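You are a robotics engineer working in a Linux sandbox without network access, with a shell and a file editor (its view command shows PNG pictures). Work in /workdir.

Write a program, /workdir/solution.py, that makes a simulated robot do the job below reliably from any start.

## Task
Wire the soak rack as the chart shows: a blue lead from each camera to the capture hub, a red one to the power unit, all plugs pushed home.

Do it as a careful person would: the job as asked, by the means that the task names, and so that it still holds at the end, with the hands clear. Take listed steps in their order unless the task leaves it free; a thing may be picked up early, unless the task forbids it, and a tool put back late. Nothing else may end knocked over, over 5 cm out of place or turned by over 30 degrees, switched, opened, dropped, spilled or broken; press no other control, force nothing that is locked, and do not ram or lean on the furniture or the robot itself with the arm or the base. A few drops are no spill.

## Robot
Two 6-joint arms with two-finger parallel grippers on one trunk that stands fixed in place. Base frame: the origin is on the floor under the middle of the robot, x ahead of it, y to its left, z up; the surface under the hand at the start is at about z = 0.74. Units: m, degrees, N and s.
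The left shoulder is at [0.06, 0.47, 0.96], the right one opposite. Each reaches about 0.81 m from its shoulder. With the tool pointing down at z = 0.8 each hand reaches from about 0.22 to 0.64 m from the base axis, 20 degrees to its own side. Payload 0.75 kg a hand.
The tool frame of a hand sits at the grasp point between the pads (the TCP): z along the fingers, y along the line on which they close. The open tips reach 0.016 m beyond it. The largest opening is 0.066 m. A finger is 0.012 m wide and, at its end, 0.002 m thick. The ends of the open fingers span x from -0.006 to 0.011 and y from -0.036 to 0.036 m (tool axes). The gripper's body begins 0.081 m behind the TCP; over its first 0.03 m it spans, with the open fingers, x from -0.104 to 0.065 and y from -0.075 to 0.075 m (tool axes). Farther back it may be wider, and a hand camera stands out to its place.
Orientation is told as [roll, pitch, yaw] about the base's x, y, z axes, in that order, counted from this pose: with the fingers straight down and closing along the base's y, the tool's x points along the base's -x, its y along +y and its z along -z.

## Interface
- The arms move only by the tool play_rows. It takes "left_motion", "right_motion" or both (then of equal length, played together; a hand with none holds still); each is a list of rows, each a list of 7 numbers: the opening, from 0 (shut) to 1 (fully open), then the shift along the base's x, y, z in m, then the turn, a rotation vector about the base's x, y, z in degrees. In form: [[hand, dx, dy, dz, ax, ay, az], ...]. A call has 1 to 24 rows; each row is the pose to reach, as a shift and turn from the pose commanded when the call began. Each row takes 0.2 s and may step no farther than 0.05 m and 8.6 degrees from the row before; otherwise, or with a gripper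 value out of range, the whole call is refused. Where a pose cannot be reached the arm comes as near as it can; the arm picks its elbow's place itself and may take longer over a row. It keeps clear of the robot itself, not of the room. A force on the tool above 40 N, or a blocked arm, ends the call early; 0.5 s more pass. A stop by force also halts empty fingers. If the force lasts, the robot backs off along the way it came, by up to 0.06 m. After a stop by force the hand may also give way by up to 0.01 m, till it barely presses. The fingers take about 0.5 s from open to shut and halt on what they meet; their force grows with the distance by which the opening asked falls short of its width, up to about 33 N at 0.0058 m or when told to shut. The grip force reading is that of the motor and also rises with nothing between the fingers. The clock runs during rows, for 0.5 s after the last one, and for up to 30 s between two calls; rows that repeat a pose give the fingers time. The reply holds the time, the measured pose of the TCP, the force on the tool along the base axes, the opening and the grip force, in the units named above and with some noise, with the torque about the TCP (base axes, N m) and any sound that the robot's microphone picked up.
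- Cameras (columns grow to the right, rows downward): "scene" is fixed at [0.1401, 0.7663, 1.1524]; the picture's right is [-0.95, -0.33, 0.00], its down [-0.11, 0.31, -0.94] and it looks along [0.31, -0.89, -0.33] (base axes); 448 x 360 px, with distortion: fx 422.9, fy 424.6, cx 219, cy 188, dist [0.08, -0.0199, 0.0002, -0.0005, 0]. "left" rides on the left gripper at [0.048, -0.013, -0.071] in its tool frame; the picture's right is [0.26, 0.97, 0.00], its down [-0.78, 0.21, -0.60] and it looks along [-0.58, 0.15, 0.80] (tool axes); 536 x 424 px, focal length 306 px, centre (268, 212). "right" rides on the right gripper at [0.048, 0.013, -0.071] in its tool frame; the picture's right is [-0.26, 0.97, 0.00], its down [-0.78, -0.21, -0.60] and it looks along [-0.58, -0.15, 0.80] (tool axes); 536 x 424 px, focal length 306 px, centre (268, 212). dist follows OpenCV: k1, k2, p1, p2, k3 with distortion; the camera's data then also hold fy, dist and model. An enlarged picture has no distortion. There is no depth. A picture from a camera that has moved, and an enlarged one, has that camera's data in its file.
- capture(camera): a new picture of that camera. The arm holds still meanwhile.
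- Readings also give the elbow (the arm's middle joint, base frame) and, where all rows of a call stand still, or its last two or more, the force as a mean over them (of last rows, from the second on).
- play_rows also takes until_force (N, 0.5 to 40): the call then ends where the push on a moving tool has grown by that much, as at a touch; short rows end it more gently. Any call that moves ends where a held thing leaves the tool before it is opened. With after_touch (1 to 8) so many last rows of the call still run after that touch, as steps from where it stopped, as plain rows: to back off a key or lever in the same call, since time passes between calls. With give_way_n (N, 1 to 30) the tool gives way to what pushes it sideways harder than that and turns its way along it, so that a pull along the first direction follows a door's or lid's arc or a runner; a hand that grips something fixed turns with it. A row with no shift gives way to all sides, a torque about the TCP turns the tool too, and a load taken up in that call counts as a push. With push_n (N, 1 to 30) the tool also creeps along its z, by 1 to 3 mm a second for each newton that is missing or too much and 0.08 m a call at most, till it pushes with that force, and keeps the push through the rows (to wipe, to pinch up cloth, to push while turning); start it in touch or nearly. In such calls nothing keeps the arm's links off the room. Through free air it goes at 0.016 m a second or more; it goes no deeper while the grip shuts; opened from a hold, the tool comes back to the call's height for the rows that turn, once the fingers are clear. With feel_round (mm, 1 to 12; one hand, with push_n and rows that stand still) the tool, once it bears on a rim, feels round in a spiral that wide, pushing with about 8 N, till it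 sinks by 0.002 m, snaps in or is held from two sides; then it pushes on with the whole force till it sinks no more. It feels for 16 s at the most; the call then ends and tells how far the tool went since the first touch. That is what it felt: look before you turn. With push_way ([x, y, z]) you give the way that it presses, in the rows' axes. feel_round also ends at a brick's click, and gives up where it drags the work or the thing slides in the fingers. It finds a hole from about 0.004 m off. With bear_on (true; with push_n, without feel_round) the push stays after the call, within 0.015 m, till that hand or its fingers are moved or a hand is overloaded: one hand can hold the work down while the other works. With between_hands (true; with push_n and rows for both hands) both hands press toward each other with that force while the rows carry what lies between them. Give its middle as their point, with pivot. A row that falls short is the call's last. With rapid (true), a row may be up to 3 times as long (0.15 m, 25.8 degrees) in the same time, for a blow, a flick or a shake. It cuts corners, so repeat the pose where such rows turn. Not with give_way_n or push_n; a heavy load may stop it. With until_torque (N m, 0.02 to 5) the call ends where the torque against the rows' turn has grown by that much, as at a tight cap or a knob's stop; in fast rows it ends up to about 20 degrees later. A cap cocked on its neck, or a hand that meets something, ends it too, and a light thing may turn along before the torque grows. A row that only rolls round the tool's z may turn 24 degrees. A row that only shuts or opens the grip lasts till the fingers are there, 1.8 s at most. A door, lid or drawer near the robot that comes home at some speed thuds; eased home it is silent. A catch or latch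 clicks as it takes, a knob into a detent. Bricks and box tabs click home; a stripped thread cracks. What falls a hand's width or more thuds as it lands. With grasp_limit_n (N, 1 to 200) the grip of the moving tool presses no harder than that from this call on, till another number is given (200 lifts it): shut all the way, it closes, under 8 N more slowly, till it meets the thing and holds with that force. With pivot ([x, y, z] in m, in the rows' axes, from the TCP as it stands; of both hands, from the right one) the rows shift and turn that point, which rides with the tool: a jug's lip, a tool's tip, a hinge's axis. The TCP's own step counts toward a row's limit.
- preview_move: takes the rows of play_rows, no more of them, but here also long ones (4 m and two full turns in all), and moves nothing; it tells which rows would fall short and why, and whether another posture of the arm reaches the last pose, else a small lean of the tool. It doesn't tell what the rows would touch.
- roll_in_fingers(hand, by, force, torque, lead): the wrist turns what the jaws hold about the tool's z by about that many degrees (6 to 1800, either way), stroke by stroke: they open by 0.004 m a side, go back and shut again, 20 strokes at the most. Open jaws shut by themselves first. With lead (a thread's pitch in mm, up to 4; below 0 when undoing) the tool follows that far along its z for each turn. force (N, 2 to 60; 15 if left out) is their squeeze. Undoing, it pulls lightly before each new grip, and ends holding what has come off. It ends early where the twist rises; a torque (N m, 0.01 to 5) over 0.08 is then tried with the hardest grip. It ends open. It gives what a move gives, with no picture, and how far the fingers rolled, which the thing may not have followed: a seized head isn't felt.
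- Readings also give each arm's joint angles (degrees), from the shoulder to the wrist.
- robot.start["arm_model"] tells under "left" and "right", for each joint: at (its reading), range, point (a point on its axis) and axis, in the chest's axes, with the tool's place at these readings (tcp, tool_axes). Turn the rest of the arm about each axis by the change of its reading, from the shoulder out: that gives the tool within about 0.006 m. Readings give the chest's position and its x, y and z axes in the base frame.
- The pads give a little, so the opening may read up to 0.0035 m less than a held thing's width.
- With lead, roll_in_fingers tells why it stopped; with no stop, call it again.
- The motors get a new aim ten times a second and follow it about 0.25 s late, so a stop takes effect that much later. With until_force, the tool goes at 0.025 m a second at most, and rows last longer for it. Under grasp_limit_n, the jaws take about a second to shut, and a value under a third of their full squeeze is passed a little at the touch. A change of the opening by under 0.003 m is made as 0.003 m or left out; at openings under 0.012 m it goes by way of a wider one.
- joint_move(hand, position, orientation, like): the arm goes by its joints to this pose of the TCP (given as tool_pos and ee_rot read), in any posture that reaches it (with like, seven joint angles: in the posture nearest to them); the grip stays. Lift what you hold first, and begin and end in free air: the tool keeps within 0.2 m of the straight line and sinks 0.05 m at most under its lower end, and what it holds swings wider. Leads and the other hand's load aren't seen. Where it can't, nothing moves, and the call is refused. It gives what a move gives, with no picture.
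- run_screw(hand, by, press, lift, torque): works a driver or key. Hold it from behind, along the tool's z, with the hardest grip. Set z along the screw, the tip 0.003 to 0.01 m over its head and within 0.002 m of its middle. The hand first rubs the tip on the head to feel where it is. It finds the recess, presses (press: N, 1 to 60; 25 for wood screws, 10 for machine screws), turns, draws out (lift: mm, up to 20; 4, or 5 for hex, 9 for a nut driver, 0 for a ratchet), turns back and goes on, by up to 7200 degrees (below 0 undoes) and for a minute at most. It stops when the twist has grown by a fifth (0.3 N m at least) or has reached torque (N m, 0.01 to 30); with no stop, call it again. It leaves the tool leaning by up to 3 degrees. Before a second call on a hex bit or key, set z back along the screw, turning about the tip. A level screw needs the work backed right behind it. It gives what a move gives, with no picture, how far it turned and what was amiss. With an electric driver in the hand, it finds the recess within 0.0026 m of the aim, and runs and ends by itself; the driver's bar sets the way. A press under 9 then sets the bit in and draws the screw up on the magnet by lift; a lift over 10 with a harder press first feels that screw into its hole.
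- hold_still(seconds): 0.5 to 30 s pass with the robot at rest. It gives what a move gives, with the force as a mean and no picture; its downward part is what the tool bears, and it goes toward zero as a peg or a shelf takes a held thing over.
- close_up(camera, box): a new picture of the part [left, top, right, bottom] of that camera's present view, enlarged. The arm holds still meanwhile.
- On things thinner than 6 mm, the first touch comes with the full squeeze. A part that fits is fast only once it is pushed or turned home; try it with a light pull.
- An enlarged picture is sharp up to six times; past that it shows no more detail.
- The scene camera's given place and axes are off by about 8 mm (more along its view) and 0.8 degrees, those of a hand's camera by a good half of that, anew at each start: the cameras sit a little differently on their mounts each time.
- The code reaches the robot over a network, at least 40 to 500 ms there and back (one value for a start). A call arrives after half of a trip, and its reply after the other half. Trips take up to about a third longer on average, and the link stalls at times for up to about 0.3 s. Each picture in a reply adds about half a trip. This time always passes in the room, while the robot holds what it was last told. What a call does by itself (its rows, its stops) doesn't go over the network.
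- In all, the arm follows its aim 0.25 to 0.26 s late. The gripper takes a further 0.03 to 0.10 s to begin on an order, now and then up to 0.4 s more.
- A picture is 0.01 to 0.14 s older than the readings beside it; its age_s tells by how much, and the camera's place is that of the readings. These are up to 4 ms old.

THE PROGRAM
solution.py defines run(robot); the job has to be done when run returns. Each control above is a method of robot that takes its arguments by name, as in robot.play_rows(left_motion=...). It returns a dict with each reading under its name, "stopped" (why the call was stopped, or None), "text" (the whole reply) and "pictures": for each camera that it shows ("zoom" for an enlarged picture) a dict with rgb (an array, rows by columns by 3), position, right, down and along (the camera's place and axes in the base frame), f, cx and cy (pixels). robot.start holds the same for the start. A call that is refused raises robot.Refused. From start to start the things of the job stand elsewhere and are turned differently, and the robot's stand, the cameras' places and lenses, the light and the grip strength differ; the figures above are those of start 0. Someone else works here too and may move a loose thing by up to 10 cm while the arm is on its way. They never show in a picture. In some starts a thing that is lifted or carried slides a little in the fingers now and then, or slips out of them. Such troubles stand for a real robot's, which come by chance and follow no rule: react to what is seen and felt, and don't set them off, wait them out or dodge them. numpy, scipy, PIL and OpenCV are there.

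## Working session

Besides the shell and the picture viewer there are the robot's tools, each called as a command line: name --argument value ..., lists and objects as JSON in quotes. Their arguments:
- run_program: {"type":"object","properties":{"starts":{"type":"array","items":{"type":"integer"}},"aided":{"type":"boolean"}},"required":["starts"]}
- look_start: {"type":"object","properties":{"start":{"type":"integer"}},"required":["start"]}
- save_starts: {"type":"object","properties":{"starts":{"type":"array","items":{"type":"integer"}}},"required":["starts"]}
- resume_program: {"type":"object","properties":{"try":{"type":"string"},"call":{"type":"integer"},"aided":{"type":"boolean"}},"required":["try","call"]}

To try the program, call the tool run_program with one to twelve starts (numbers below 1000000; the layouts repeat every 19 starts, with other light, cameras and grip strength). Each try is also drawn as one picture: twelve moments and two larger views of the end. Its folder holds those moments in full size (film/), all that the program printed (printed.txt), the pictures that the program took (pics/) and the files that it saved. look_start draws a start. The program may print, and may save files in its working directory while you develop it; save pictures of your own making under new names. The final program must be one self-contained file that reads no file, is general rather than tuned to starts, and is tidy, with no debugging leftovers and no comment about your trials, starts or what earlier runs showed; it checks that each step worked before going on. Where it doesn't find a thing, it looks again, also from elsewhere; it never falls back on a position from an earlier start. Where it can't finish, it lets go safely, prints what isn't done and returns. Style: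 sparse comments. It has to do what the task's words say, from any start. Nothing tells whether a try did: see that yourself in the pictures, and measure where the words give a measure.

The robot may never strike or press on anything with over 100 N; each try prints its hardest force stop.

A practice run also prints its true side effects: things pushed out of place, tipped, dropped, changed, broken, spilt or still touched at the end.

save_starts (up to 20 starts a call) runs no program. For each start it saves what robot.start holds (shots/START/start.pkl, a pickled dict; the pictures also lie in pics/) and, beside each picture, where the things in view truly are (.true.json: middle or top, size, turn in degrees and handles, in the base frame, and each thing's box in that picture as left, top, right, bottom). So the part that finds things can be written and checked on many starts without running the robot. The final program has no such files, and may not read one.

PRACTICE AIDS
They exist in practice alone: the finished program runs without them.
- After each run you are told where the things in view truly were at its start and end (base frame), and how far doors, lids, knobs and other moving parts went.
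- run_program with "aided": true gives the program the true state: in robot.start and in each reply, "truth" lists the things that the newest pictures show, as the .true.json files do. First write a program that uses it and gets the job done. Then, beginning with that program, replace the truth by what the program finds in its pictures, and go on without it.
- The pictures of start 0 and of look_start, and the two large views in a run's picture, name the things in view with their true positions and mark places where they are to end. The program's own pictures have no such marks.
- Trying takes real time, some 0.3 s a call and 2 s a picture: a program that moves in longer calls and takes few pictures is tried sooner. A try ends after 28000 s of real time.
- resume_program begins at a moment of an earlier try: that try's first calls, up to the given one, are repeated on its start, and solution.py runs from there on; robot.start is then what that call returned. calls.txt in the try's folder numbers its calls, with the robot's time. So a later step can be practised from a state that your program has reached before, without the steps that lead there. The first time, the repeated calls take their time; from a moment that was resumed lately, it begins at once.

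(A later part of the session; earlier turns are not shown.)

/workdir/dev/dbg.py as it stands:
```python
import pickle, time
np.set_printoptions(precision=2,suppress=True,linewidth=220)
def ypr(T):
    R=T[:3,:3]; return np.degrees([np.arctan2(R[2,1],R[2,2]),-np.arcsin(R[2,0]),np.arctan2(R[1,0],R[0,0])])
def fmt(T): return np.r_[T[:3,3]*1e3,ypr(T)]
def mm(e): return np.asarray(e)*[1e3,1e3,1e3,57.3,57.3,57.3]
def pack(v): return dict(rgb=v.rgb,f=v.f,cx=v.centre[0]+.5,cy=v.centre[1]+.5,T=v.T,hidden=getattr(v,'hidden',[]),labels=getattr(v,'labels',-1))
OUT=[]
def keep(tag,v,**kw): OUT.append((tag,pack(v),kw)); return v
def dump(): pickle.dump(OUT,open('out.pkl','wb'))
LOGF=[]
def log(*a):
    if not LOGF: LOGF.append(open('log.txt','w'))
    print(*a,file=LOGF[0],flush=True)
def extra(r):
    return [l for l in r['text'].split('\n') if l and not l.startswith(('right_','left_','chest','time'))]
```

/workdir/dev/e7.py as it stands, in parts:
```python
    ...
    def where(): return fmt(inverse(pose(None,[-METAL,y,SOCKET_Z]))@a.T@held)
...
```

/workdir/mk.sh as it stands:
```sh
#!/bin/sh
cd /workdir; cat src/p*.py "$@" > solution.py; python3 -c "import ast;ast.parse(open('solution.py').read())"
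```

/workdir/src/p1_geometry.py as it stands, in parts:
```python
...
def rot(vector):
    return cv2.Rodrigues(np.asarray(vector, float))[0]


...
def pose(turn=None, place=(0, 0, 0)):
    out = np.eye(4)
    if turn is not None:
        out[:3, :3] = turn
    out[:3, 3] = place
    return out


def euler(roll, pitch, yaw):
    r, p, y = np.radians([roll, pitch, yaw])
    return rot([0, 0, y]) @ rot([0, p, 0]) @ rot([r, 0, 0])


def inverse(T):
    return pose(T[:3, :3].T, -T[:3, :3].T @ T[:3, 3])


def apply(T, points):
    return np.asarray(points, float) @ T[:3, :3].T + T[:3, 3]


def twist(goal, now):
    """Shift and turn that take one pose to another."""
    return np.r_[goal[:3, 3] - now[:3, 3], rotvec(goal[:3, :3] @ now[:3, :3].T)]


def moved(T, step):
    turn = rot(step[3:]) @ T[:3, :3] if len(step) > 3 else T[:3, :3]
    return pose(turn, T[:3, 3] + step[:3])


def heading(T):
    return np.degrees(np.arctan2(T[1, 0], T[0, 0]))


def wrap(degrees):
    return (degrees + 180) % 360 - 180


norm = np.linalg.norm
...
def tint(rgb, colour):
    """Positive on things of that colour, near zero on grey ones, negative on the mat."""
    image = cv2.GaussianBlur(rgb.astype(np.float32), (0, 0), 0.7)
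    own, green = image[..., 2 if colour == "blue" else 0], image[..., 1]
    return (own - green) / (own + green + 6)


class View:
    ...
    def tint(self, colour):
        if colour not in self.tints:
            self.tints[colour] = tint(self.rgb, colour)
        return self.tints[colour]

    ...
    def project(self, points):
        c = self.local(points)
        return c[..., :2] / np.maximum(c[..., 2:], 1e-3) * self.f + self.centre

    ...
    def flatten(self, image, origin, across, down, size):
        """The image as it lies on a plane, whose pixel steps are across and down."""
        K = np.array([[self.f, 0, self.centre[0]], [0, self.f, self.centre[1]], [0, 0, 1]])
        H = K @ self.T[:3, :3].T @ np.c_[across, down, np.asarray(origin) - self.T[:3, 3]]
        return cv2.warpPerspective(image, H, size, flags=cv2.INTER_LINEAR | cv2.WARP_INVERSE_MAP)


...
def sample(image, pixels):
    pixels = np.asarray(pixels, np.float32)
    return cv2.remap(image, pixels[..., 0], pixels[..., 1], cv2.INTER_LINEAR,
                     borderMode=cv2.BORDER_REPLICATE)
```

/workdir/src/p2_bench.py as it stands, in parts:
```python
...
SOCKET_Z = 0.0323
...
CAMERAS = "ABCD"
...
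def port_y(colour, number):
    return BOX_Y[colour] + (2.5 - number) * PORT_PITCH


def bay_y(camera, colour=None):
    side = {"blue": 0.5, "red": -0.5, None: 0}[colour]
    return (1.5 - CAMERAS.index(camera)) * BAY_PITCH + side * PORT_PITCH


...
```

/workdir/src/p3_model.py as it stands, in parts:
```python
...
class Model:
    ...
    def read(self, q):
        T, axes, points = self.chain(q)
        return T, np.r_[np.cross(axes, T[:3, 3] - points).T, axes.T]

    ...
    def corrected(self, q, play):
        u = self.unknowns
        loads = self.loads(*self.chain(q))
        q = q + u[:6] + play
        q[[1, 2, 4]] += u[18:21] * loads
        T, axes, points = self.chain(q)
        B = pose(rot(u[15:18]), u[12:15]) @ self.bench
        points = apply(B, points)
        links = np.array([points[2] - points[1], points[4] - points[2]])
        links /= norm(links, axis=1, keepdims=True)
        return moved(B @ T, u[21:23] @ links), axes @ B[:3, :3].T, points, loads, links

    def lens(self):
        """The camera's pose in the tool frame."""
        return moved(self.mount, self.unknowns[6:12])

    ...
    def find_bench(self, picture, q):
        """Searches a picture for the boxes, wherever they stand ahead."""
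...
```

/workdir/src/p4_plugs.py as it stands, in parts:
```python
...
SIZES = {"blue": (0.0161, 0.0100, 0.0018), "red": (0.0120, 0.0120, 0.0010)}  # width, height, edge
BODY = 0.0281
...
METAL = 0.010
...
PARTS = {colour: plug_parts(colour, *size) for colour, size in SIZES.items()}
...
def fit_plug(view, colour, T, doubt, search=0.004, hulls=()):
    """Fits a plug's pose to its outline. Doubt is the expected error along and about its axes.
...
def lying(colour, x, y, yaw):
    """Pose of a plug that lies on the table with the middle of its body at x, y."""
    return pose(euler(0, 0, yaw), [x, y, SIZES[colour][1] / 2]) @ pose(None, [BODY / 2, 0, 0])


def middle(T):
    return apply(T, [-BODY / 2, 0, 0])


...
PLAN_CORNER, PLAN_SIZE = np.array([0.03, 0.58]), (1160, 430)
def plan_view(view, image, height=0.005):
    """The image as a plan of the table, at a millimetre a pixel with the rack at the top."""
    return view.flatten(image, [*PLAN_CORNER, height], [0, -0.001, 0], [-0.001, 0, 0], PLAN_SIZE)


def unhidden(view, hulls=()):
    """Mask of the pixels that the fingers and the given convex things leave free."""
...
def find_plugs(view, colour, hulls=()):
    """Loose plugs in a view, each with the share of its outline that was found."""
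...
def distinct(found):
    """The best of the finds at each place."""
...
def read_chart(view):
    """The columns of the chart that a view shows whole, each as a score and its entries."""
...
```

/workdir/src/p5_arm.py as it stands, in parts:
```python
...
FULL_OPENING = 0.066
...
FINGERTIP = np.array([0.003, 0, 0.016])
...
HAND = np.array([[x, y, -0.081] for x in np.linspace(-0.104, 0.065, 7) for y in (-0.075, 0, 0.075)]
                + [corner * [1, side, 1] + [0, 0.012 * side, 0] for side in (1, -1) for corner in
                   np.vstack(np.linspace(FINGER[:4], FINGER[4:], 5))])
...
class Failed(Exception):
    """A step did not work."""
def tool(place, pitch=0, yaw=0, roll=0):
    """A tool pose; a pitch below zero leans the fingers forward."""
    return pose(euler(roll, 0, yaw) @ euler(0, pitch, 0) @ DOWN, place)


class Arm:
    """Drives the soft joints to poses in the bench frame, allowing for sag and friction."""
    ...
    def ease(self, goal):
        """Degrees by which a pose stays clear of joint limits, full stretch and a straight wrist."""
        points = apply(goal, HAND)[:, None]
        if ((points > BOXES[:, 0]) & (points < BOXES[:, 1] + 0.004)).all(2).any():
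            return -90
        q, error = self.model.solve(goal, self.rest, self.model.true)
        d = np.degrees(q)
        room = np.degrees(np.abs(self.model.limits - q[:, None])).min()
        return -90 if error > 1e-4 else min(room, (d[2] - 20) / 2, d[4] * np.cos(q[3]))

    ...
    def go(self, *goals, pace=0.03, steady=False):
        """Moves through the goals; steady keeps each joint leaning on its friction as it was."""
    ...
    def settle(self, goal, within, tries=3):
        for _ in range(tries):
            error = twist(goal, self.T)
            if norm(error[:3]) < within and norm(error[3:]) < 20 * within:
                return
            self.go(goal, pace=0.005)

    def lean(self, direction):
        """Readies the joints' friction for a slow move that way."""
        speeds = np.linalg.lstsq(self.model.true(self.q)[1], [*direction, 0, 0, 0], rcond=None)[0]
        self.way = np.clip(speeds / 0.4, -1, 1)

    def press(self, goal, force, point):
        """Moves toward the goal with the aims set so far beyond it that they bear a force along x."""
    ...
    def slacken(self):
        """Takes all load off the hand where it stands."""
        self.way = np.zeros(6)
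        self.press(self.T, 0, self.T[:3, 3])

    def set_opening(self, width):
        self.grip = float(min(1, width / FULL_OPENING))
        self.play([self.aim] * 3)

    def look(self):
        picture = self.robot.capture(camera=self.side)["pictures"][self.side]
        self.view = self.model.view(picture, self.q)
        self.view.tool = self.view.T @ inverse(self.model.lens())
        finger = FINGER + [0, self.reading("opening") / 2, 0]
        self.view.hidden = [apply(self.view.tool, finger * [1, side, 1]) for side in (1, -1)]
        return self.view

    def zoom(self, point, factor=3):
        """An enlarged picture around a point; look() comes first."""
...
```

```bash
cd /workdir; python3 - <<'E'
s=open('src/p3_model.py').read()
s=s.replace('''        B = pose(rot(u[15:18]), u[12:15]) @ self.bench
''','''        B = self.base()
''').replace('''    def lens(self):''','''    def base(self):
        return pose(rot(self.unknowns[15:18]), self.unknowns[12:15]) @ self.bench

    def stretch(self, goal):
        """Distance from the shoulder to the wrist at a pose of the tool."""
        wrist = apply(goal @ inverse(self.tool), self.points[4])
        return norm(wrist - apply(self.base(), self.points[1]))

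    def lens(self):''')
open('src/p3_model.py','w').write(s)
s=open('src/p5_arm.py').read()
s=s.replace('''        points = apply(goal, HAND)[:, None]
''','''        if self.model.stretch(goal) > 0.605:
            return -90
        points = apply(goal, HAND)[:, None]
''')
open('src/p5_arm.py','w').write(s)
E
cat > src/p6_plan.py <<'E'
# Planning

GRIP_AT = -0.0145
PITCHES = (-22, -18, -26, -15, -30, -34, -38, -42)
SPAN = 0.33


class Plug:
    def __init__(self, colour, T):
        self.colour, self.T = colour, T
        self.mate = self.socket = self.name = None
        self.seated = False
        self.failures = 0

    def hull(self):
        return apply(self.T, np.vstack(PARTS[self.colour][:2])[::7] * [1, 1.3, 1.4])


def shifted(T, x=0.0, y=0.0, z=0.0):
    return moved(T, np.array([x, y, z]))


def upright(T):
    """A plug's pose without its roll."""
    return pose(euler(0, -np.degrees(np.arcsin(T[2, 0])), heading(T)), T[:3, 3])


def grasp_pose(T, pitch, along=GRIP_AT, turn=0):
    """Takes a plug by its sides, with the fingertips level with its underside."""
    R = tool([0, 0, 0], pitch, heading(T) + turn)[:3, :3]
    tip = apply(T, [along, 0, 0])
    tip[2] = max(0.0008, tip[2] - 0.0052) + 0.0053 * abs(np.sin(np.radians(pitch)))
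    return pose(R, tip - R @ FINGERTIP)


def best_seat(arm, plug, held):
    """Ease and tool pose with the plug home; a round plug may go in with the hand leaning."""
    seats = []
    for roll in (0, 12, 24) if plug.colour == "red" else (0,):
        seat = plug.socket @ pose(euler(-arm.sign * roll, 0, 0)) @ inverse(held)
        seats.append((min(arm.ease(seat), 14) - 0.05 * roll, seat))
    return max(seats, key=lambda seat: seat[0])


def plan_direct(arms, plug, T):
    """The arm and pitch that take a plug from this pose to its socket, if any."""
    best, plan = 4, None
    for arm, pitch in itertools.product(arms, PITCHES):
        grasp = grasp_pose(T, pitch)
        penalty = 0.15 * abs(pitch - PITCHES[0])
        if 14 - penalty > best and abs(heading(T)) < 100 and arm.ease(grasp) > best + penalty:
            ease = min(arm.ease(grasp), best_seat(arm, plug, inverse(grasp) @ upright(T))[0])
            if ease - penalty > best:
                best, plan = ease - penalty, (arm, pitch)
    return plan


def plan_relay(arms, plug, clutter):
    """The arm, pitch, turn of the hand and free place that bring a plug into better reach."""
    grasps = [(arm, pitch, turn) for arm in arms for pitch in (-20, -10, -30, 0, -40, 12)
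              for turn in (0, 180) if abs(wrap(heading(plug.T) + turn)) < 100
              and arm.ease(grasp_pose(plug.T, pitch, turn=turn)) > 4]
    clear = cv2.distanceTransform((clutter < 0.5).astype(np.uint8), cv2.DIST_L2, 5) * 0.001
    here, places = middle(plug.T), []
    for x, y, yaw in itertools.product(np.arange(-0.06, -0.2, -0.015), np.arange(-0.36, 0.37, 0.012),
                                       (0, 25, -25, 85, -85)):
        T = lying(plug.colour, x, y, yaw)
        if plug.mate.seated and norm(T[:3, 3] - plug.mate.T[:3, 3]) > SPAN:
            continue
        row, column = ((PLAN_CORNER - apply(T, [[-0.026, 0, 0], [-0.014, 0, 0], [0, 0, 0]])[:, :2])
                       * 1000).astype(int).T
        cost = 25 * max(0, 0.02 - clear[row, column].min()) + norm(middle(T) - here)
        places.append((cost + 0.002 * abs(yaw) + 9 * (abs(yaw) > 80), T))
    for _, T in sorted(places, key=lambda place: place[0]):
        yaw = heading(T)
        if abs(yaw) > 80 or plan_direct(arms, plug, T):
            for arm, pitch, turn in grasps:
                if (abs(wrap(yaw + turn)) < 100 and (abs(yaw) < 80 or turn)
                        and arm.ease(grasp_pose(T, pitch, turn=turn)) > 4):
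                    return arm, pitch, turn, T
    raise Failed("it lies out of reach")


def pair_up(plugs):
    """Untouched leads lie folded, with their two plugs side by side."""
    def cost(a, b):
        x, y, _ = apply(inverse(a.T), b.T[:3, 3])
        turn = wrap(heading(a.T) - heading(b.T))
        return np.log1p((x / 0.006) ** 2 + ((abs(y) - 0.048) / 0.004) ** 2 + (turn / 8) ** 2)

    def pairings(rest):
        if not rest:
            yield []
        for other in rest[1:]:
            for more in pairings([plug for plug in rest[1:] if plug is not other]):
                yield [(rest[0], other), *more]

    leads = min(pairings(plugs), key=lambda leads: sum(cost(a, b) + cost(b, a) for a, b in leads))
    for a, b in leads:
        a.mate, b.mate = b, a
    return leads


def assign(arms, leads, colour, ports):
    """Gives each lead a camera, so that few plugs change hands and none goes far."""
    box = {"blue": "hub", "red": "power unit"}[colour]

    def give(lead, camera):
        ends = ((bay_y(camera, colour), f"camera {camera}"),
                (port_y(colour, ports[camera]), f"{box} port {ports[camera]}"))
        for plug, (y, name) in zip(lead, ends):
            plug.socket, plug.name = pose(None, [0, y, SOCKET_Z]), f"{colour} plug for {name}"
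        return sum((plug.T[1, 3] - plug.socket[1, 3]) ** 2
                   + (plan_direct(arms, plug, plug.T) is None) for plug in lead)

    options = {(k, camera): min(((give(ends, camera), ends) for ends in (lead, lead[::-1])),
                                key=lambda option: option[0])
               for k, lead in enumerate(leads) for camera in CAMERAS}
    order = min(itertools.permutations(CAMERAS),
                key=lambda order: sum(options[key][0] for key in enumerate(order)))
    for k, camera in enumerate(order):
        give(options[k, camera][1], camera)


def work_order(leads):
    """The plugs lead by lead, so that few finished cables come to lie over loose plugs."""
    def harm(lead, other):
        low, high = sorted(plug.socket[1, 3] for plug in lead)
        return sum((low - 0.02 < y < high + 0.02)
                   + 2 * (x > -0.06 and min(abs(y - low), abs(y - high)) < 0.025)
                   for x, y in (plug.T[:2, 3] for plug in other))

    leads, order = list(leads), []
    while leads:
        lead = min(leads, key=lambda lead: sum(harm(lead, other) - harm(other, lead) for other in leads))
        leads.remove(lead)
        order += sorted(lead, key=lambda plug: abs(plug.T[1, 3] - plug.socket[1, 3]))
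    return order


def clutter_map(views, plug):
    """Plan of the table that marks everything but the bare mat and this plug."""
    seen, marked = np.zeros((2, *PLAN_SIZE[::-1]), np.float32)
    for view in views:
        free = unhidden(view, [plug.hull()])
        seen += plan_view(view, free)
        marked += plan_view(view, free * (np.maximum(view.tint("blue"), view.tint("red")) > 0.08))
    return np.where(seen > 0.5, marked > 0.3 * seen, False)


def choose_grip(view, plug):
    """Where along a plug and how wide the fingers come down clear of other leads, and how clear."""
    foreign = np.maximum(view.tint("blue"), view.tint("red")) > 0.1
    foreign = foreign * unhidden(view, [apply(plug.T, part * [1.03, 1.1, 1.15] + [0.0005, 0, 0])
                                        for part in PARTS[plug.colour][:2]])
    R = euler(0, 0, heading(plug.T))
    origin = plug.T[:3, 3] + R @ [-0.05, -0.04, -0.001]
    flat = view.flatten(foreign.astype(np.float32), origin, R[:, 1] / 2000, R[:, 0] / 2000, (161, 161))
    clear = cv2.distanceTransform((flat < 0.5).astype(np.uint8), cv2.DIST_L2, 5) / 2000
    x, y = np.mgrid[:161, :161] / 2000 - np.array([0.05, 0.04])[:, None, None]
    half, options = SIZES[plug.colour][0] / 2, []
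    for along, gap in itertools.product(np.arange(-0.012, -0.0241, -0.001), (0.007, 0.005, 0.0035)):
        swept = (np.abs(x - along) < 0.0055) & (np.abs(y) > half + 0.001) & (np.abs(y) < half + gap + 0.0025)
        room = clear[swept].min() - 0.01 * (clear[swept] == 0).mean()
        options.append((min(room, 0.005) - 0.15 * abs(along - GRIP_AT) + 0.3 * gap,
                        along, 2 * (half + gap), room))
    return max(options)[1:]


E
cat > src/p7_job.py <<'E'
# The job

CALIBRATION_POSES = (((-0.13, 0.12, 0.13), -15, -35, 0), ((-0.10, 0.15, 0.10), -20, 0, 20),
                     ((-0.11, 0.20, 0.12), -10, -10, -25), ((-0.10, 0.22, 0.10), -5, 35, 0))
SURVEY_PLACES = ((-0.07, 0.30), (-0.19, 0.30), (-0.19, 0.08), (-0.07, 0.08))
CARRY_Z = 0.065
OFFSETS = ((0, 0), (0, 0), (0, 1.2), (0, -1.2), (1.2, 0), (-1.2, 0))


class Job:
    def __init__(self, robot):
        self.arms = [Arm(robot, side) for side in ("left", "right")]
        self.busy = None
        self.plugs = []
        self.carried = None

    def park(self, arm):
        arm.grip = 1.0
        place = apply(arm.model.base(), [0.32, 0.42 * arm.sign, 0.98])
        arm.go(shifted(arm.T, z=max(0, 0.11 - arm.T[2, 3])), tool(place))

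    def call_on(self, arm):
        if self.busy not in (None, arm):
            self.park(self.busy)
        self.busy = arm

    # Looking

    def calibrate(self, arm):
        self.call_on(arm)
        for x, y in ((0.38, 0.15), (0.32, 0.22), (0.42, 0.08), (0.30, 0.10)):
            arm.go(tool([x, y * arm.sign, 0.93]))
            picture = arm.robot.capture(camera=arm.side)["pictures"][arm.side]
            if arm.model.find_bench(picture, arm.q):
                break
        else:
            raise Failed("the rack was not found")
        arm.look()
        for place, pitch, yaw, roll in CALIBRATION_POSES:
            goal = tool(np.multiply(place, [1, arm.sign, 1]), pitch, yaw * arm.sign, roll * arm.sign)
            if arm.ease(goal) > 2:
                arm.go(goal)
                arm.look()
        if len(arm.model.sightings) < 3:
            raise Failed("the labels on the rack were not made out")

    def read_wiring(self):
        """The hub's and the power unit's port for each camera."""
        columns = {}
        for (pitch, y), arm in itertools.product(((-32, 0.10), (-40, 0.16)), self.arms[::-1]):
            for yaw in (15, 3, 27):
                goal = tool([-0.13, y * arm.sign, 0.22], pitch, -yaw * arm.sign)
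                if arm.ease(goal) > 2:
                    self.call_on(arm)
                    arm.go(goal)
                    for column, reading in read_chart(arm.look()).items():
                        columns[column] = max(reading, columns.get(column, reading))
                if len(columns) == 3 and min(columns.values())[0] > 0.86:
                    log('chart', columns)  #D
                    return {colour: dict(zip(columns["camera"][1], map(int, columns[colour][1])))
                            for colour in SIZES}
        raise Failed("the chart could not be read")

    def overlook(self, arm, point, distance, yaw=0):
        """A picture of a point from as steeply above as the arm can manage."""
        for turn, pitch in itertools.product((np.clip(yaw, -40, 40), -25 * arm.sign), range(6, -45, -6)):
            goal = tool(point, pitch, turn) @ pose(None, [0, 0, -distance])
            if arm.ease(goal) > 5:
                self.call_on(arm)
                arm.grip = 1.0
                arm.go(shifted(arm.T, z=max(0, min(0.09, goal[2, 3]) - arm.T[2, 3])), goal)
                return arm.look()
        return None

    def survey(self, aside=0.0):
        views = []
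        for arm in sorted(self.arms, key=lambda arm: arm is not self.busy):
            for x, y in SURVEY_PLACES:
                views.append(self.overlook(arm, [x + aside / 2, (y + aside) * arm.sign, 0], 0.19))
                if views[-1]: keep('survey', views[-1])  #D
        return [view for view in views if view]

    def finds(self, views, colour):
        hulls = [plug.hull() for plug in self.plugs if plug.seated]
        return distinct([find for view in views for find in find_plugs(view, colour, hulls)])

    def find_leads(self):
        views = []
        for aside in (0.0, 0.04, -0.04):
            views += self.survey(aside)
            found = {colour: self.finds(views, colour) for colour in SIZES}
            log('found', {c: np.array([f[1] for f in found[c]]) for c in found})  #D
            if all(len(finds) >= 8 and finds[7][1] > 0.7 for finds in found.values()):
                break
        if min(map(len, found.values())) < 8:
            raise Failed("not all the plugs were found")
        return {colour: pair_up([Plug(colour, T) for T, _ in finds[:8]])
                for colour, finds in found.items()}

    def track(self, views):
        """Updates the loose plugs from the views; returns those that were found."""
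        found = []
        for colour in SIZES:
            loose = [plug for plug in self.plugs if plug.colour == colour and not plug.seated]
            finds = self.finds(views, colour)
            costs = np.full((len(loose), len(finds) + len(loose)), 9.0)
            for i, plug in enumerate(loose):
                for j, (T, share) in enumerate(finds):
                    way = norm(middle(T) - middle(plug.T)) + 0.0003 * abs(wrap(heading(T) - heading(plug.T)))
                    costs[i, j] = np.sqrt(way + 0.002) + 0.6 * (1 - share)
                in_view = any(sample(np.pad(unhidden(view), 1), view.project(plug.hull())[None] + 1).min() > 0.5
                              for view in views)
                costs[i, len(finds) + i] = 0.6 if in_view else 0.36
            for i, j in zip(*linear_sum_assignment(costs)):
                if j < len(finds):
                    if norm(loose[i].T[:3, 3] - finds[j][0][:3, 3]) > 0.006: log('  moved', loose[i].name, fmt(loose[i].T), fmt(finds[j][0]), round(finds[j][1], 2))  #D
                    loose[i].T = finds[j][0]
                    found.append(loose[i])
        return found

    def inspect(self, arm, plug):
        """Finds a loose plug afresh; returns a close view of it."""
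        for aside in (0.0, 0.04, None):
            for looker in sorted(self.arms, key=lambda other: other is not arm):
                view = self.overlook(looker, middle(plug.T), 0.10, heading(plug.T))
                if view:
                    break
            if view: keep('over', view)  #D
            if view and (plug in self.track([view]) or plug.T[2, 3] > 0.02):
                close = looker.zoom(middle(plug.T), 2.5)
                T, share = fit_plug(close, plug.colour, plug.T, [0.004, 0.004, 0.003, 0.15, 0.15, 0.1])
                keep('close', close, colour=plug.colour, T=T); log('  close', fmt(T), round(share, 2))  #D
                if share > 0.5:
                    plug.T = T
                    return close
            if aside is not None:
                self.track(self.survey(aside))
        raise Failed("it was not found")

    def is_home(self, arm, plug):
        """Looks whether a plug sits right home in its socket."""
        view = arm.zoom(middle(plug.socket), 2.5)
        fits = [fit_plug(view, plug.colour, shifted(plug.socket, x=x),
                         [0.004, 0.001, 0.0003, 0.03, 0.01, 0.05]) for x in (0, -0.005)]
        T, share = max(fits, key=lambda fit: fit[1])
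        keep('home', view, colour=plug.colour, T=T); log('  home', fmt(inverse(plug.socket) @ T), round(share, 2))  #D
        if share > 0.3:
            plug.T = T
        return share > 0.3 and T[0, 3] > -0.0015

    # Handling

    def check_grip(self, arm, plug):
        if abs(arm.reading("opening") + 0.0013 - SIZES[plug.colour][0]) > 0.0015:
            raise Failed(f"the fingers closed to {1000 * arm.reading('opening'):.0f} mm")

    def pick(self, arm, plug, pitch, turn, close):
        """Takes a plug and draws it back from under any cable; returns its pose in the hand."""
        along, opening, room = choose_grip(close, plug)
        log('  grip', along, opening, round(room * 1e3, 1))  #D
        self.call_on(arm)
        grasp = grasp_pose(plug.T, pitch, along, turn)
        arm.grip = opening / FULL_OPENING
        arm.go(shifted(grasp, z=0.08), shifted(grasp, z=0.028))
        arm.look()
        view = arm.zoom(middle(plug.T))
        T, share = fit_plug(view, plug.colour, plug.T, [0.002, 0.002, 0.001, 0.1, 0.05, 0.05])
        keep('hover', view, colour=plug.colour, T=T); log('  hover', fmt(inverse(plug.T) @ T), round(share, 2))  #D
        if share < 0.4:
            raise Failed("it is no longer where it was")
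        plug.T = T
        grasp = grasp_pose(T, pitch, along, turn)
        arm.go(shifted(grasp, z=0.014), pace=0.008)
        arm.settle(shifted(grasp, z=0.014), 0.0015, 2)
        arm.go(grasp, pace=0.005)
        arm.settle(grasp, 0.001, 2)
        log('  at', mm(twist(grasp, arm.T)))  #D
        held = inverse(arm.T) @ upright(T)
        held = pose(grasp[:3, :3].T @ upright(T)[:3, :3], held[:3, 3] * [1, 0, 1])
        self.carried = plug, held
        arm.set_opening(0)
        arm.slacken()
        self.check_grip(arm, plug)
        back = -T[:3, 0] * [1, 1, 0] * (0.03 if room < 0.02 or T[0, 3] > -0.06 else 0)
        arm.go(moved(grasp, back + [0, 0, 0.004]), moved(grasp, back + [0, 0, 0.035]), pace=0.012)
        return held

    def measure(self, arm, plug, held):
        """Holds a plug up against the mat and finds how it sits in the fingers."""
        self.check_grip(arm, plug)
        level = best_seat(arm, plug, held)[1] @ held
        place = [-0.075, plug.socket[1, 3], CARRY_Z]
        goals = [pose(level[:3, :3] @ euler(0, tilt, 0), place) @ inverse(held) for tilt in (20, 10, 0)]
        goal = next((goal for goal in goals if arm.ease(goal) > 4), goals[-1])
        arm.go(shifted(arm.T, z=max(0, CARRY_Z - (arm.T @ held)[2, 3])), goal, pace=0.02)
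        self.check_grip(arm, plug)
        hand = arm.look().tool
        view = arm.zoom(middle(hand @ held))
        best = held, 0
        for x, z, pitch in itertools.product((0, -0.005, 0.005), (0, -0.004), (0, 15, -15)):
            guess = hand @ held @ pose(None, [GRIP_AT + x, 0, z]) @ pose(euler(0, pitch, 0)) @ pose(None, [-GRIP_AT, 0, 0])
            T, share = fit_plug(view, plug.colour, guess, [0.002, 0.001, 0.002, 0.02, 0.1, 0.012], 0.003)
            if share > best[1] + 0.03:
                best = inverse(hand) @ T, share
            if best[1] > 0.85:
                break
        keep('held', view, colour=plug.colour, T=hand @ best[0]); log('  held', fmt(inverse(held) @ best[0]), round(best[1], 2))  #D
        if best[1] < 0.45:
            raise Failed("it could not be made out in the fingers")
        self.carried = plug, best[0]
        return best[0]

    def insert(self, arm, plug, held):
        for dy, dz in OFFSETS:
            held = self.measure(arm, plug, held)
            ease, seat = best_seat(arm, plug, held)
            if ease < 1 or apply(seat, FINGERTIP)[0] > -0.008:
                raise Failed("it sits badly in the fingers")
            mouth = shifted(seat, -METAL, dy / 1000, dz / 1000)
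            arm.go(shifted(mouth, x=-0.026, z=0.03), shifted(mouth, x=-0.020), pace=0.012)
            arm.lean([1, 0, 0])
            arm.go(shifted(mouth, x=-0.014), pace=0.004, steady=True)
            self.check_grip(arm, plug)
            hand = arm.look().tool
            view = arm.zoom(middle(hand @ held))
            T, share = fit_plug(view, plug.colour, hand @ held, [0.002, 0.001, 0.002, 0.02, 0.03, 0.012], 0.003)
            rear = [-BODY, 0, 0]
            slid = norm(view.project(apply(T, rear)) - view.project(apply(hand @ held, rear))) / view.f
            keep('near', view, colour=plug.colour, T=T); log('  near', round(ease), arm.view.labels, round(slid * 100, 2), round(share, 2))  #D
            if slid < 0.007 and self.push_home(arm, held, mouth):
                return
            arm.go(shifted(arm.T, x=-0.025), pace=0.008)
        raise Failed("it did not go into its socket")

    def push_home(self, arm, held, mouth):
        def tip():
            return apply(arm.T @ held, [METAL, 0, 0]) - apply(mouth @ held, [METAL, 0, 0])

        for depth in (-0.010, -0.006, -0.003, 0.0):
            arm.go(shifted(mouth, x=depth), pace=0.003, steady=True)
            log('    step', tip() * 1e3)  #D
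        arm.snapped = False
        for force in (4, 7, 10, 13, 15, 17, 19, 21, 23, 25):
            goal = moved(mouth, tip() + [0.0025, 0, 0])
            arm.press(goal, force, apply(goal @ held, [METAL, 0, 0]))
            log('    push', force, tip() * 1e3, mm(twist(goal, arm.T))[3:], arm.reading('ft_force'), arm.snapped)  #D
            if (arm.snapped or force >= 10 and tip()[0] < 0.003 or tip()[0] > METAL + 0.004
                    or norm(arm.reading("ft_force")) > 35):
                break
        depth = tip()[0]
        arm.slacken()
        return depth > METAL - (0.003 if arm.snapped else 0.0005)

    def let_go(self, arm, plug):
        arm.set_opening(max(arm.reading("opening"), SIZES[plug.colour][0]) + 0.008)
        self.carried = None
        start = arm.T
        arm.go(start @ pose(None, [0, 0, -0.025]), pace=0.008)
        arm.grip = 0.7
        arm.go(start @ pose(None, [0, 0, -0.06]), pace=0.015)

    def put_down(self, arm, plug, held, T):
        goal = shifted(T @ inverse(held), z=0.001)
        goal = shifted(goal, z=max(0, 0.005 - apply(goal, FINGERTIP)[2]))
        above = max(0.02, CARRY_Z - T[2, 3])
        arm.go(shifted(arm.T, z=max(0, goal[2, 3] + above - arm.T[2, 3])), shifted(goal, z=above),
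               shifted(goal, z=0.015), pace=0.02)
        arm.go(goal, pace=0.005)
        arm.settle(goal, 0.0015, 2)
        plug.T = T
        self.let_go(arm, plug)

    def advance(self, plug):
        """Plugs a plug in, or else lays it where it can be taken better."""
        nearest = min(self.arms, key=lambda arm: arm.model.stretch(tool(middle(plug.T))))
        arm = (plan_direct(self.arms, plug, plug.T) or [nearest])[0]
        close = self.inspect(arm, plug)
        plan = plan_direct(self.arms, plug, plug.T)
        log('  plan', plan and (plan[0].side, plan[1]))  #D
        if plan:
            arm, pitch = plan
            self.insert(arm, plug, self.pick(arm, plug, pitch, 0, close))
            self.let_go(arm, plug)
            plug.T = plug.socket
            arm.look()
            plug.seated = self.is_home(arm, plug)
            if not plug.seated:
                raise Failed("it is not right home")
        else:
            views = self.survey()
            self.track(views)
            arm, pitch, turn, T = plan_relay(self.arms, plug, clutter_map(views, plug))
            log('  relay', arm.side, pitch, turn, fmt(T))  #D
            held = self.pick(arm, plug, pitch, turn, self.inspect(arm, plug))
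            self.put_down(arm, plug, held, T)

    def recover(self):
        """Lays down whatever is held and lifts the hand clear."""
        arm = self.busy
        for _ in range(3):
            try:
                if self.carried:
                    plug, held = self.carried
                    T = arm.T @ held
                    if T[2, 3] > 0.012 and arm.reading("opening") > 0.004:
                        x, y, _ = middle(T)
                        arm.go(shifted(arm.T, x=min(0, -0.07 - x)), pace=0.01)
                        self.put_down(arm, plug, held, lying(plug.colour, min(x, -0.07), y, heading(T)))
                    else:
                        plug.T = lying(plug.colour, *middle(T)[:2], heading(T))
                        self.let_go(arm, plug)
                arm.go(shifted(arm.T, x=-0.005, z=max(0, 0.09 - arm.T[2, 3])), pace=0.015)
                return
            except Failed as trouble:
                print("While letting go:", trouble)
        self.carried = None
        arm.set_opening(0.03)

    def wire(self, plug):
        for _ in range(8):
            if plug.seated:
                return
            log('==', plug.name, fmt(plug.T), 't', self.busy.reply['time'], 'pic', len(OUT))  #D
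            try:
                self.advance(plug)
            except Failed as trouble:
                print(f"Trying the {plug.name} again: {trouble}")
                log('  FAILED', trouble)  #D
                self.recover()

    def review(self):
        """Looks at every plug that has been pushed home."""
        for plug in sorted(self.plugs, key=lambda plug: plug.socket[1, 3] * self.busy.sign, reverse=True):
            point = middle(plug.socket)
            arm = min(self.arms, key=lambda arm: arm.model.stretch(tool(point)))
            if plug.seated and self.overlook(arm, point, 0.08):
                plug.seated = self.is_home(arm, plug)

    def do(self):
        for arm in self.arms:
            self.park(arm)
        for arm in self.arms:
            self.calibrate(arm)
        wiring = self.read_wiring()
        leads = self.find_leads()
        for colour in SIZES:
            assign(self.arms, leads[colour], colour, wiring[colour])
        self.plugs = work_order(leads["blue"] + leads["red"])
        for p in self.plugs: log(p.name, fmt(p.T), round(p.socket[1, 3], 3))  #D
        for _ in range(3):
            for plug in self.plugs:
                self.wire(plug)
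            self.review()
            if all(plug.seated for plug in self.plugs):
                break


def run(robot):
    job = Job(robot)
    try:
        job.do()
    except (Failed, robot.Refused) as trouble:
        print("Stopping:", trouble)
        job.recover()
    finally: dump()  #D
    for v in job.survey(): pass  #D
    dump()  #D
    for arm in job.arms:
        job.park(arm)
    left = [plug.name for plug in job.plugs if not plug.seated] if job.plugs else ["all the wiring"]
    print("Not done: " + ", ".join(left) if left else "All the plugs are home.")
E
./mk.sh dev/dbg.py
```

```text
(no output)
```

run_program --starts '[0,14]'

```text
start 0: the program ran to its end; ended at 13917 s after 6644 calls; force stops 10, the hardest at 40 N; side effects: none; picture: runs/012_start0/film.png
truly, at the start (base frame, m): data lead middle [0.278, 0.262, 0.742]; data plug middle [0.39, 0.294, 0.745], turned -85.0 degrees; data plug middle [0.393, 0.246, 0.745], turned -86.0 degrees; data lead middle [0.304, 0.198, 0.743]; data plug middle [0.42, 0.201, 0.745], turned -100.0 degrees; data plug middle [0.412, 0.154, 0.745], turned -101.0 degrees; data lead middle [0.298, 0.092, 0.742]; data plug middle [0.414, 0.105, 0.745], turned -96.0 degrees; data plug middle [0.409, 0.057, 0.745], turned -96.0 degrees; data lead middle [0.352, -0.014, 0.742]; data plug middle [0.464, 0.018, 0.745], turned -86.0 degrees; data plug middle [0.467, -0.03, 0.745], turned -86.0 degrees; power lead middle [0.311, -0.1, 0.742]; power plug middle [0.426, -0.081, 0.746], turned -92.0 degrees; power plug middle [0.424, -0.128, 0.746], turned -92.0 degrees; power lead middle [0.289, -0.199, 0.742]
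truly, at the end (base frame, m): data lead middle [0.481, 0.211, 0.78]; data plug middle [0.516, 0.165, 0.772], turned -97.0 degrees; data plug middle [0.487, 0.106, 0.754], turned -146.0 degrees; data lead middle [0.425, 0.026, 0.755]; data plug middle [0.504, 0.178, 0.745], turned 164.0 degrees; data plug middle [0.519, -0.078, 0.772], turned -90.0 degrees; data lead middle [0.428, 0.096, 0.753]; data plug middle [0.519, 0.231, 0.772], turned -89.0 degrees; data plug middle [0.518, -0.008, 0.772], turned -88.0 degrees; data lead middle [0.405, 0.005, 0.751]; data plug middle [0.519, 0.13, 0.771], turned -91.0 degrees; data plug middle [0.435, -0.167, 0.746], turned -127.0 degrees; power lead middle [0.411, -0.09, 0.749]; power plug middle [0.519, 0.028, 0.772], turned -90.0 degrees; power plug middle [0.437, -0.253, 0.749], turned -133.0 degrees; power lead middle [0.415, -0.211, 0.763]
ying the red plug for power unit port 1 again: it could not be made out in the fingers
Trying the red plug for power unit port 1 again: it could not be made out in the fingers
Trying the red plug for power unit port 1 again: it could not be made out in the fingers
While letting go: the right arm stopped in row 2 (right hand): the force on the tool passed its limit at 40 N (the readings are from after the stop); the commanded pose is now the measured one
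Trying the red plug for power unit port 1 again: it could not be made out in the fingers
Trying the red plug for power unit port 1 again: it is no longer where it was
Trying the red plug for power unit port 1 again: it is not right home
Trying the red plug for power unit port 1 again: it was not found
Trying the blue plug for hub port 2 again: it was not found
Trying the blue plug for hub port 2 again: it was not found
Trying the blue plug for hub port 2 again: it was not found
Trying the blue plug for hub port 2 again: it was not found
Trying the blue plug for hub port 2 again: it was not found
Trying the blue plug for hub port 2 again: it was not found
Trying the blue plug for hub port 2 again: it was not found
Trying the blue plug for hub port 2 again: it was not found
Trying the blue plug for hub port 3 again: it was not found
Trying the blue plug for hub port 3 again: it was not found
Trying the blue plug for hub port 3 again: it was not found
Trying the blue plug for hub port 3 again: it was not found
Trying the blue plug for hub port 3 again: it was not found
Trying the blue plug for hub port 3 again: it was not found
Trying the blue plug for hub port 3 again: it was not found
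Trying the blue plug for hub port 3 again: it was not found
Trying the blue plug for camera A again: it is no longer where it was
Trying the blue plug for camera A again: it is no longer where it was
Trying the blue plug for camera A again: it is no longer where it was
Trying the blue plug for camera A again: it is no longer where it was
Trying the blue plug for camera A again: it is no longer where it was
Trying the blue plug for camera A again: it is no longer where it was
Trying the blue plug for camera A again: it is no longer where it was
Trying the blue plug for camera A again: it is no longer where it was
Not done: blue plug for camera D, red plug for power unit port 2, red plug for camera D, red plug for camera B, red plug for power unit port 1, blue plug for hub port 2, blue plug for hub port 3, blue plug for camera A

start 14: the program ran to its end; ended at 9601 s after 5405 calls; force stops 5, the hardest at 67 N; side effects: none; picture: runs/012_start14/film.png
truly, at the start (base frame, m): data lead middle [0.379, 0.209, 0.742]; data plug middle [0.492, 0.236, 0.745], turned -88.0 degrees; data plug middle [0.493, 0.188, 0.745], turned -88.0 degrees; data lead middle [0.31, 0.084, 0.742]; data plug middle [0.388, 0.167, 0.745], turned -67.0 degrees; data plug middle [0.42, 0.128, 0.745], turned -59.0 degrees; data lead middle [0.309, 0.056, 0.745]; data plug middle [0.427, 0.07, 0.745], turned -96.0 degrees; data plug middle [0.417, 0.022, 0.745], turned -93.0 degrees; data lead middle [0.335, -0.049, 0.742]; data plug middle [0.446, -0.014, 0.745], turned -84.0 degrees; data plug middle [0.45, -0.062, 0.745], turned -84.0 degrees; power lead middle [0.373, -0.123, 0.742]; power plug middle [0.488, -0.136, 0.746], turned -108.0 degrees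; power plug middle [0.473, -0.182, 0.746], turned -108.0 degrees; power lead middle [0.263, -0.199, 0.742]
truly, at the end (base frame, m): data lead middle [0.399, -0.052, 0.752]; data plug middle [0.472, 0.021, 0.748], turned 104.0 degrees; data plug middle [0.518, -0.057, 0.771], turned 88.0 degrees; data lead middle [0.401, 0.035, 0.762]; data plug middle [0.519, 0.112, 0.771], turned -87.0 degrees; data plug middle [0.45, 0.005, 0.753], turned 174.0 degrees; data lead middle [0.434, 0.013, 0.756]; data plug middle [0.519, 0.146, 0.771], turned -87.0 degrees; data plug middle [0.519, -0.128, 0.772], turned -90.0 degrees; data lead middle [0.397, 0.0, 0.751]; data plug middle [0.519, 0.079, 0.772], turned -90.0 degrees; power lead middle [0.438, -0.159, 0.752]; power plug middle [0.519, -0.022, 0.773], turned -91.0 degrees; power plug middle [0.519, -0.299, 0.772], turned -91.0 degrees; power lead middle [0.434, -0.226, 0.752]; power plug middle [0.519, -0.093, 0.771], turned -87.0 degrees
rs
Trying the red plug for camera A again: it could not be made out in the fingers
Trying the red plug for camera A again: it could not be made out in the fingers
Trying the red plug for camera A again: it could not be made out in the fingers
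Trying the red plug for camera A again: the right arm stopped in row 10 (right hand): the held thing left the tool; the commanded pose is now the measured one
Trying the blue plug for camera C again: it could not be made out in the fingers
Trying the blue plug for camera C again: the fingers closed to 17 mm
Trying the blue plug for camera C again: it could not be made out in the fingers
Trying the blue plug for camera C again: it could not be made out in the fingers
Trying the blue plug for camera C again: it could not be made out in the fingers
Trying the blue plug for camera A again: it could not be made out in the fingers
While letting go: the left arm stopped in row 1 (left hand): the force on the tool passed its limit at 40 N (the readings are from after the stop); the commanded pose is now the measured one
Trying the blue plug for camera A again: it was not found
Trying the blue plug for camera A again: it was not found
Trying the blue plug for camera A again: it was not found
Trying the blue plug for camera A again: it was not found
Trying the blue plug for camera A again: it was not found
Trying the blue plug for camera A again: it was not found
Trying the blue plug for camera A again: it was not found
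Trying the blue plug for camera D again: it was not found
Trying the blue plug for camera D again: it was not found
Trying the blue plug for camera D again: it was not found
Trying the blue plug for camera D again: it was not found
Trying the blue plug for camera D again: it was not found
Trying the blue plug for camera D again: it was not found
Trying the blue plug for camera D again: it was not found
Trying the blue plug for camera D again: it was not found
Trying the blue plug for hub port 1 again: it was not found
Trying the blue plug for hub port 1 again: it was not found
Trying the blue plug for hub port 1 again: it was not found
Trying the blue plug for hub port 1 again: it was not found
Trying the blue plug for hub port 1 again: it was not found
Trying the blue plug for hub port 1 again: it was not found
Trying the blue plug for hub port 1 again: it was not found
Trying the blue plug for hub port 1 again: it was not found
Not done: blue plug for camera A, blue plug for camera D, blue plug for hub port 1
```

```bash
cd /workdir; ls; wc -l src/*.py dev/*.py; ls runs; ls -la runs/012_start0 runs/012_start14 | head -50
```

```text
dev
lay.py
mk.sh
mont.py
pics
runs
shots
solution.py
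src
start0
v
   126 src/p1_geometry.py
   186 src/p2_bench.py
   152 src/p3_model.py
   209 src/p4_plugs.py
   178 src/p5_arm.py
   169 src/p6_plan.py
   371 src/p7_job.py
    43 dev/ba0.py
    50 dev/base0.py
     9 dev/c1.py
    11 dev/c2.py
    20 dev/c3.py
    16 dev/dbg.py
    18 dev/e1.py
    22 dev/e2.py
    18 dev/e3.py
    14 dev/e4.py
    33 dev/e5.py
    25 dev/e6.py
    66 dev/e7.py
    21 dev/fr0.py
    30 dev/fr1.py
    18 dev/geo.py
    58 dev/kin0.py
    99 dev/lab.py
    19 dev/lib.py
    13 dev/m1.py
    18 dev/m2.py
    43 dev/m3.py
    13 dev/mksten.py
    13 dev/sheet.py
     9 dev/show.py
    32 dev/sten0.py
    24 dev/t1.py
    51 dev/t2.py
    16 dev/t3.py
    19 dev/t4.py
    11 dev/t5.py
    21 dev/t6.py
    15 dev/tex0.py
  2279 total
002_start1
003_start0
004_start0
004_start1
004_start14
004_start4
005_start0
006_start0
007_start0
008_start0
009_start0
009_start1
009_start14
010_start0
010_start1
010_start14
010_start4
011_start0
012_start0
012_start14
runs/012_start0:
total 1138120
drwxr-xr-x  4 agent agent       4096 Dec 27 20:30 .
drwxr-xr-x 22 agent agent       4096 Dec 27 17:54 ..
-rw-r--r--  1 agent agent     155849 Jan  1  1970 calls.txt
drwxr-xr-x  2 agent agent       4096 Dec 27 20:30 film
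-rw-r--r--  1 agent agent    1196632 Jan  1  1970 film.png
-rw-r--r--  1 agent agent     122658 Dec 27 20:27 log.txt
-rw-r--r--  1 agent agent 1163701103 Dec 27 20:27 out.pkl
drwxr-xr-x  2 agent agent     135168 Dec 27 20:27 pics
-rw-r--r--  1 agent agent      16977 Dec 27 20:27 printed.txt
-rw-r--r--  1 agent agent      64194 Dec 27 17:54 solution.py

runs/012_start14:
total 1026760
drwxr-xr-x  4 agent agent       4096 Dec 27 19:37 .
drwxr-xr-x 22 agent agent       4096 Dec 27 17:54 ..
-rw-r--r--  1 agent agent     124661 Jan  1  1970 calls.txt
drwxr-xr-x  2 agent agent       4096 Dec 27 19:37 film
-rw-r--r--  1 agent agent    1219163 Jan  1  1970 film.png
-rw-r--r--  1 agent agent      86535 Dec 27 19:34 log.txt
-rw-r--r--  1 agent agent 1049723338 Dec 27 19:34 out.pkl
drwxr-xr-x  2 agent agent     135168 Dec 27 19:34 pics
-rw-r--r--  1 agent agent      12011 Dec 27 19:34 printed.txt
-rw-r--r--  1 agent agent      64194 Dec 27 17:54 solution.py
```

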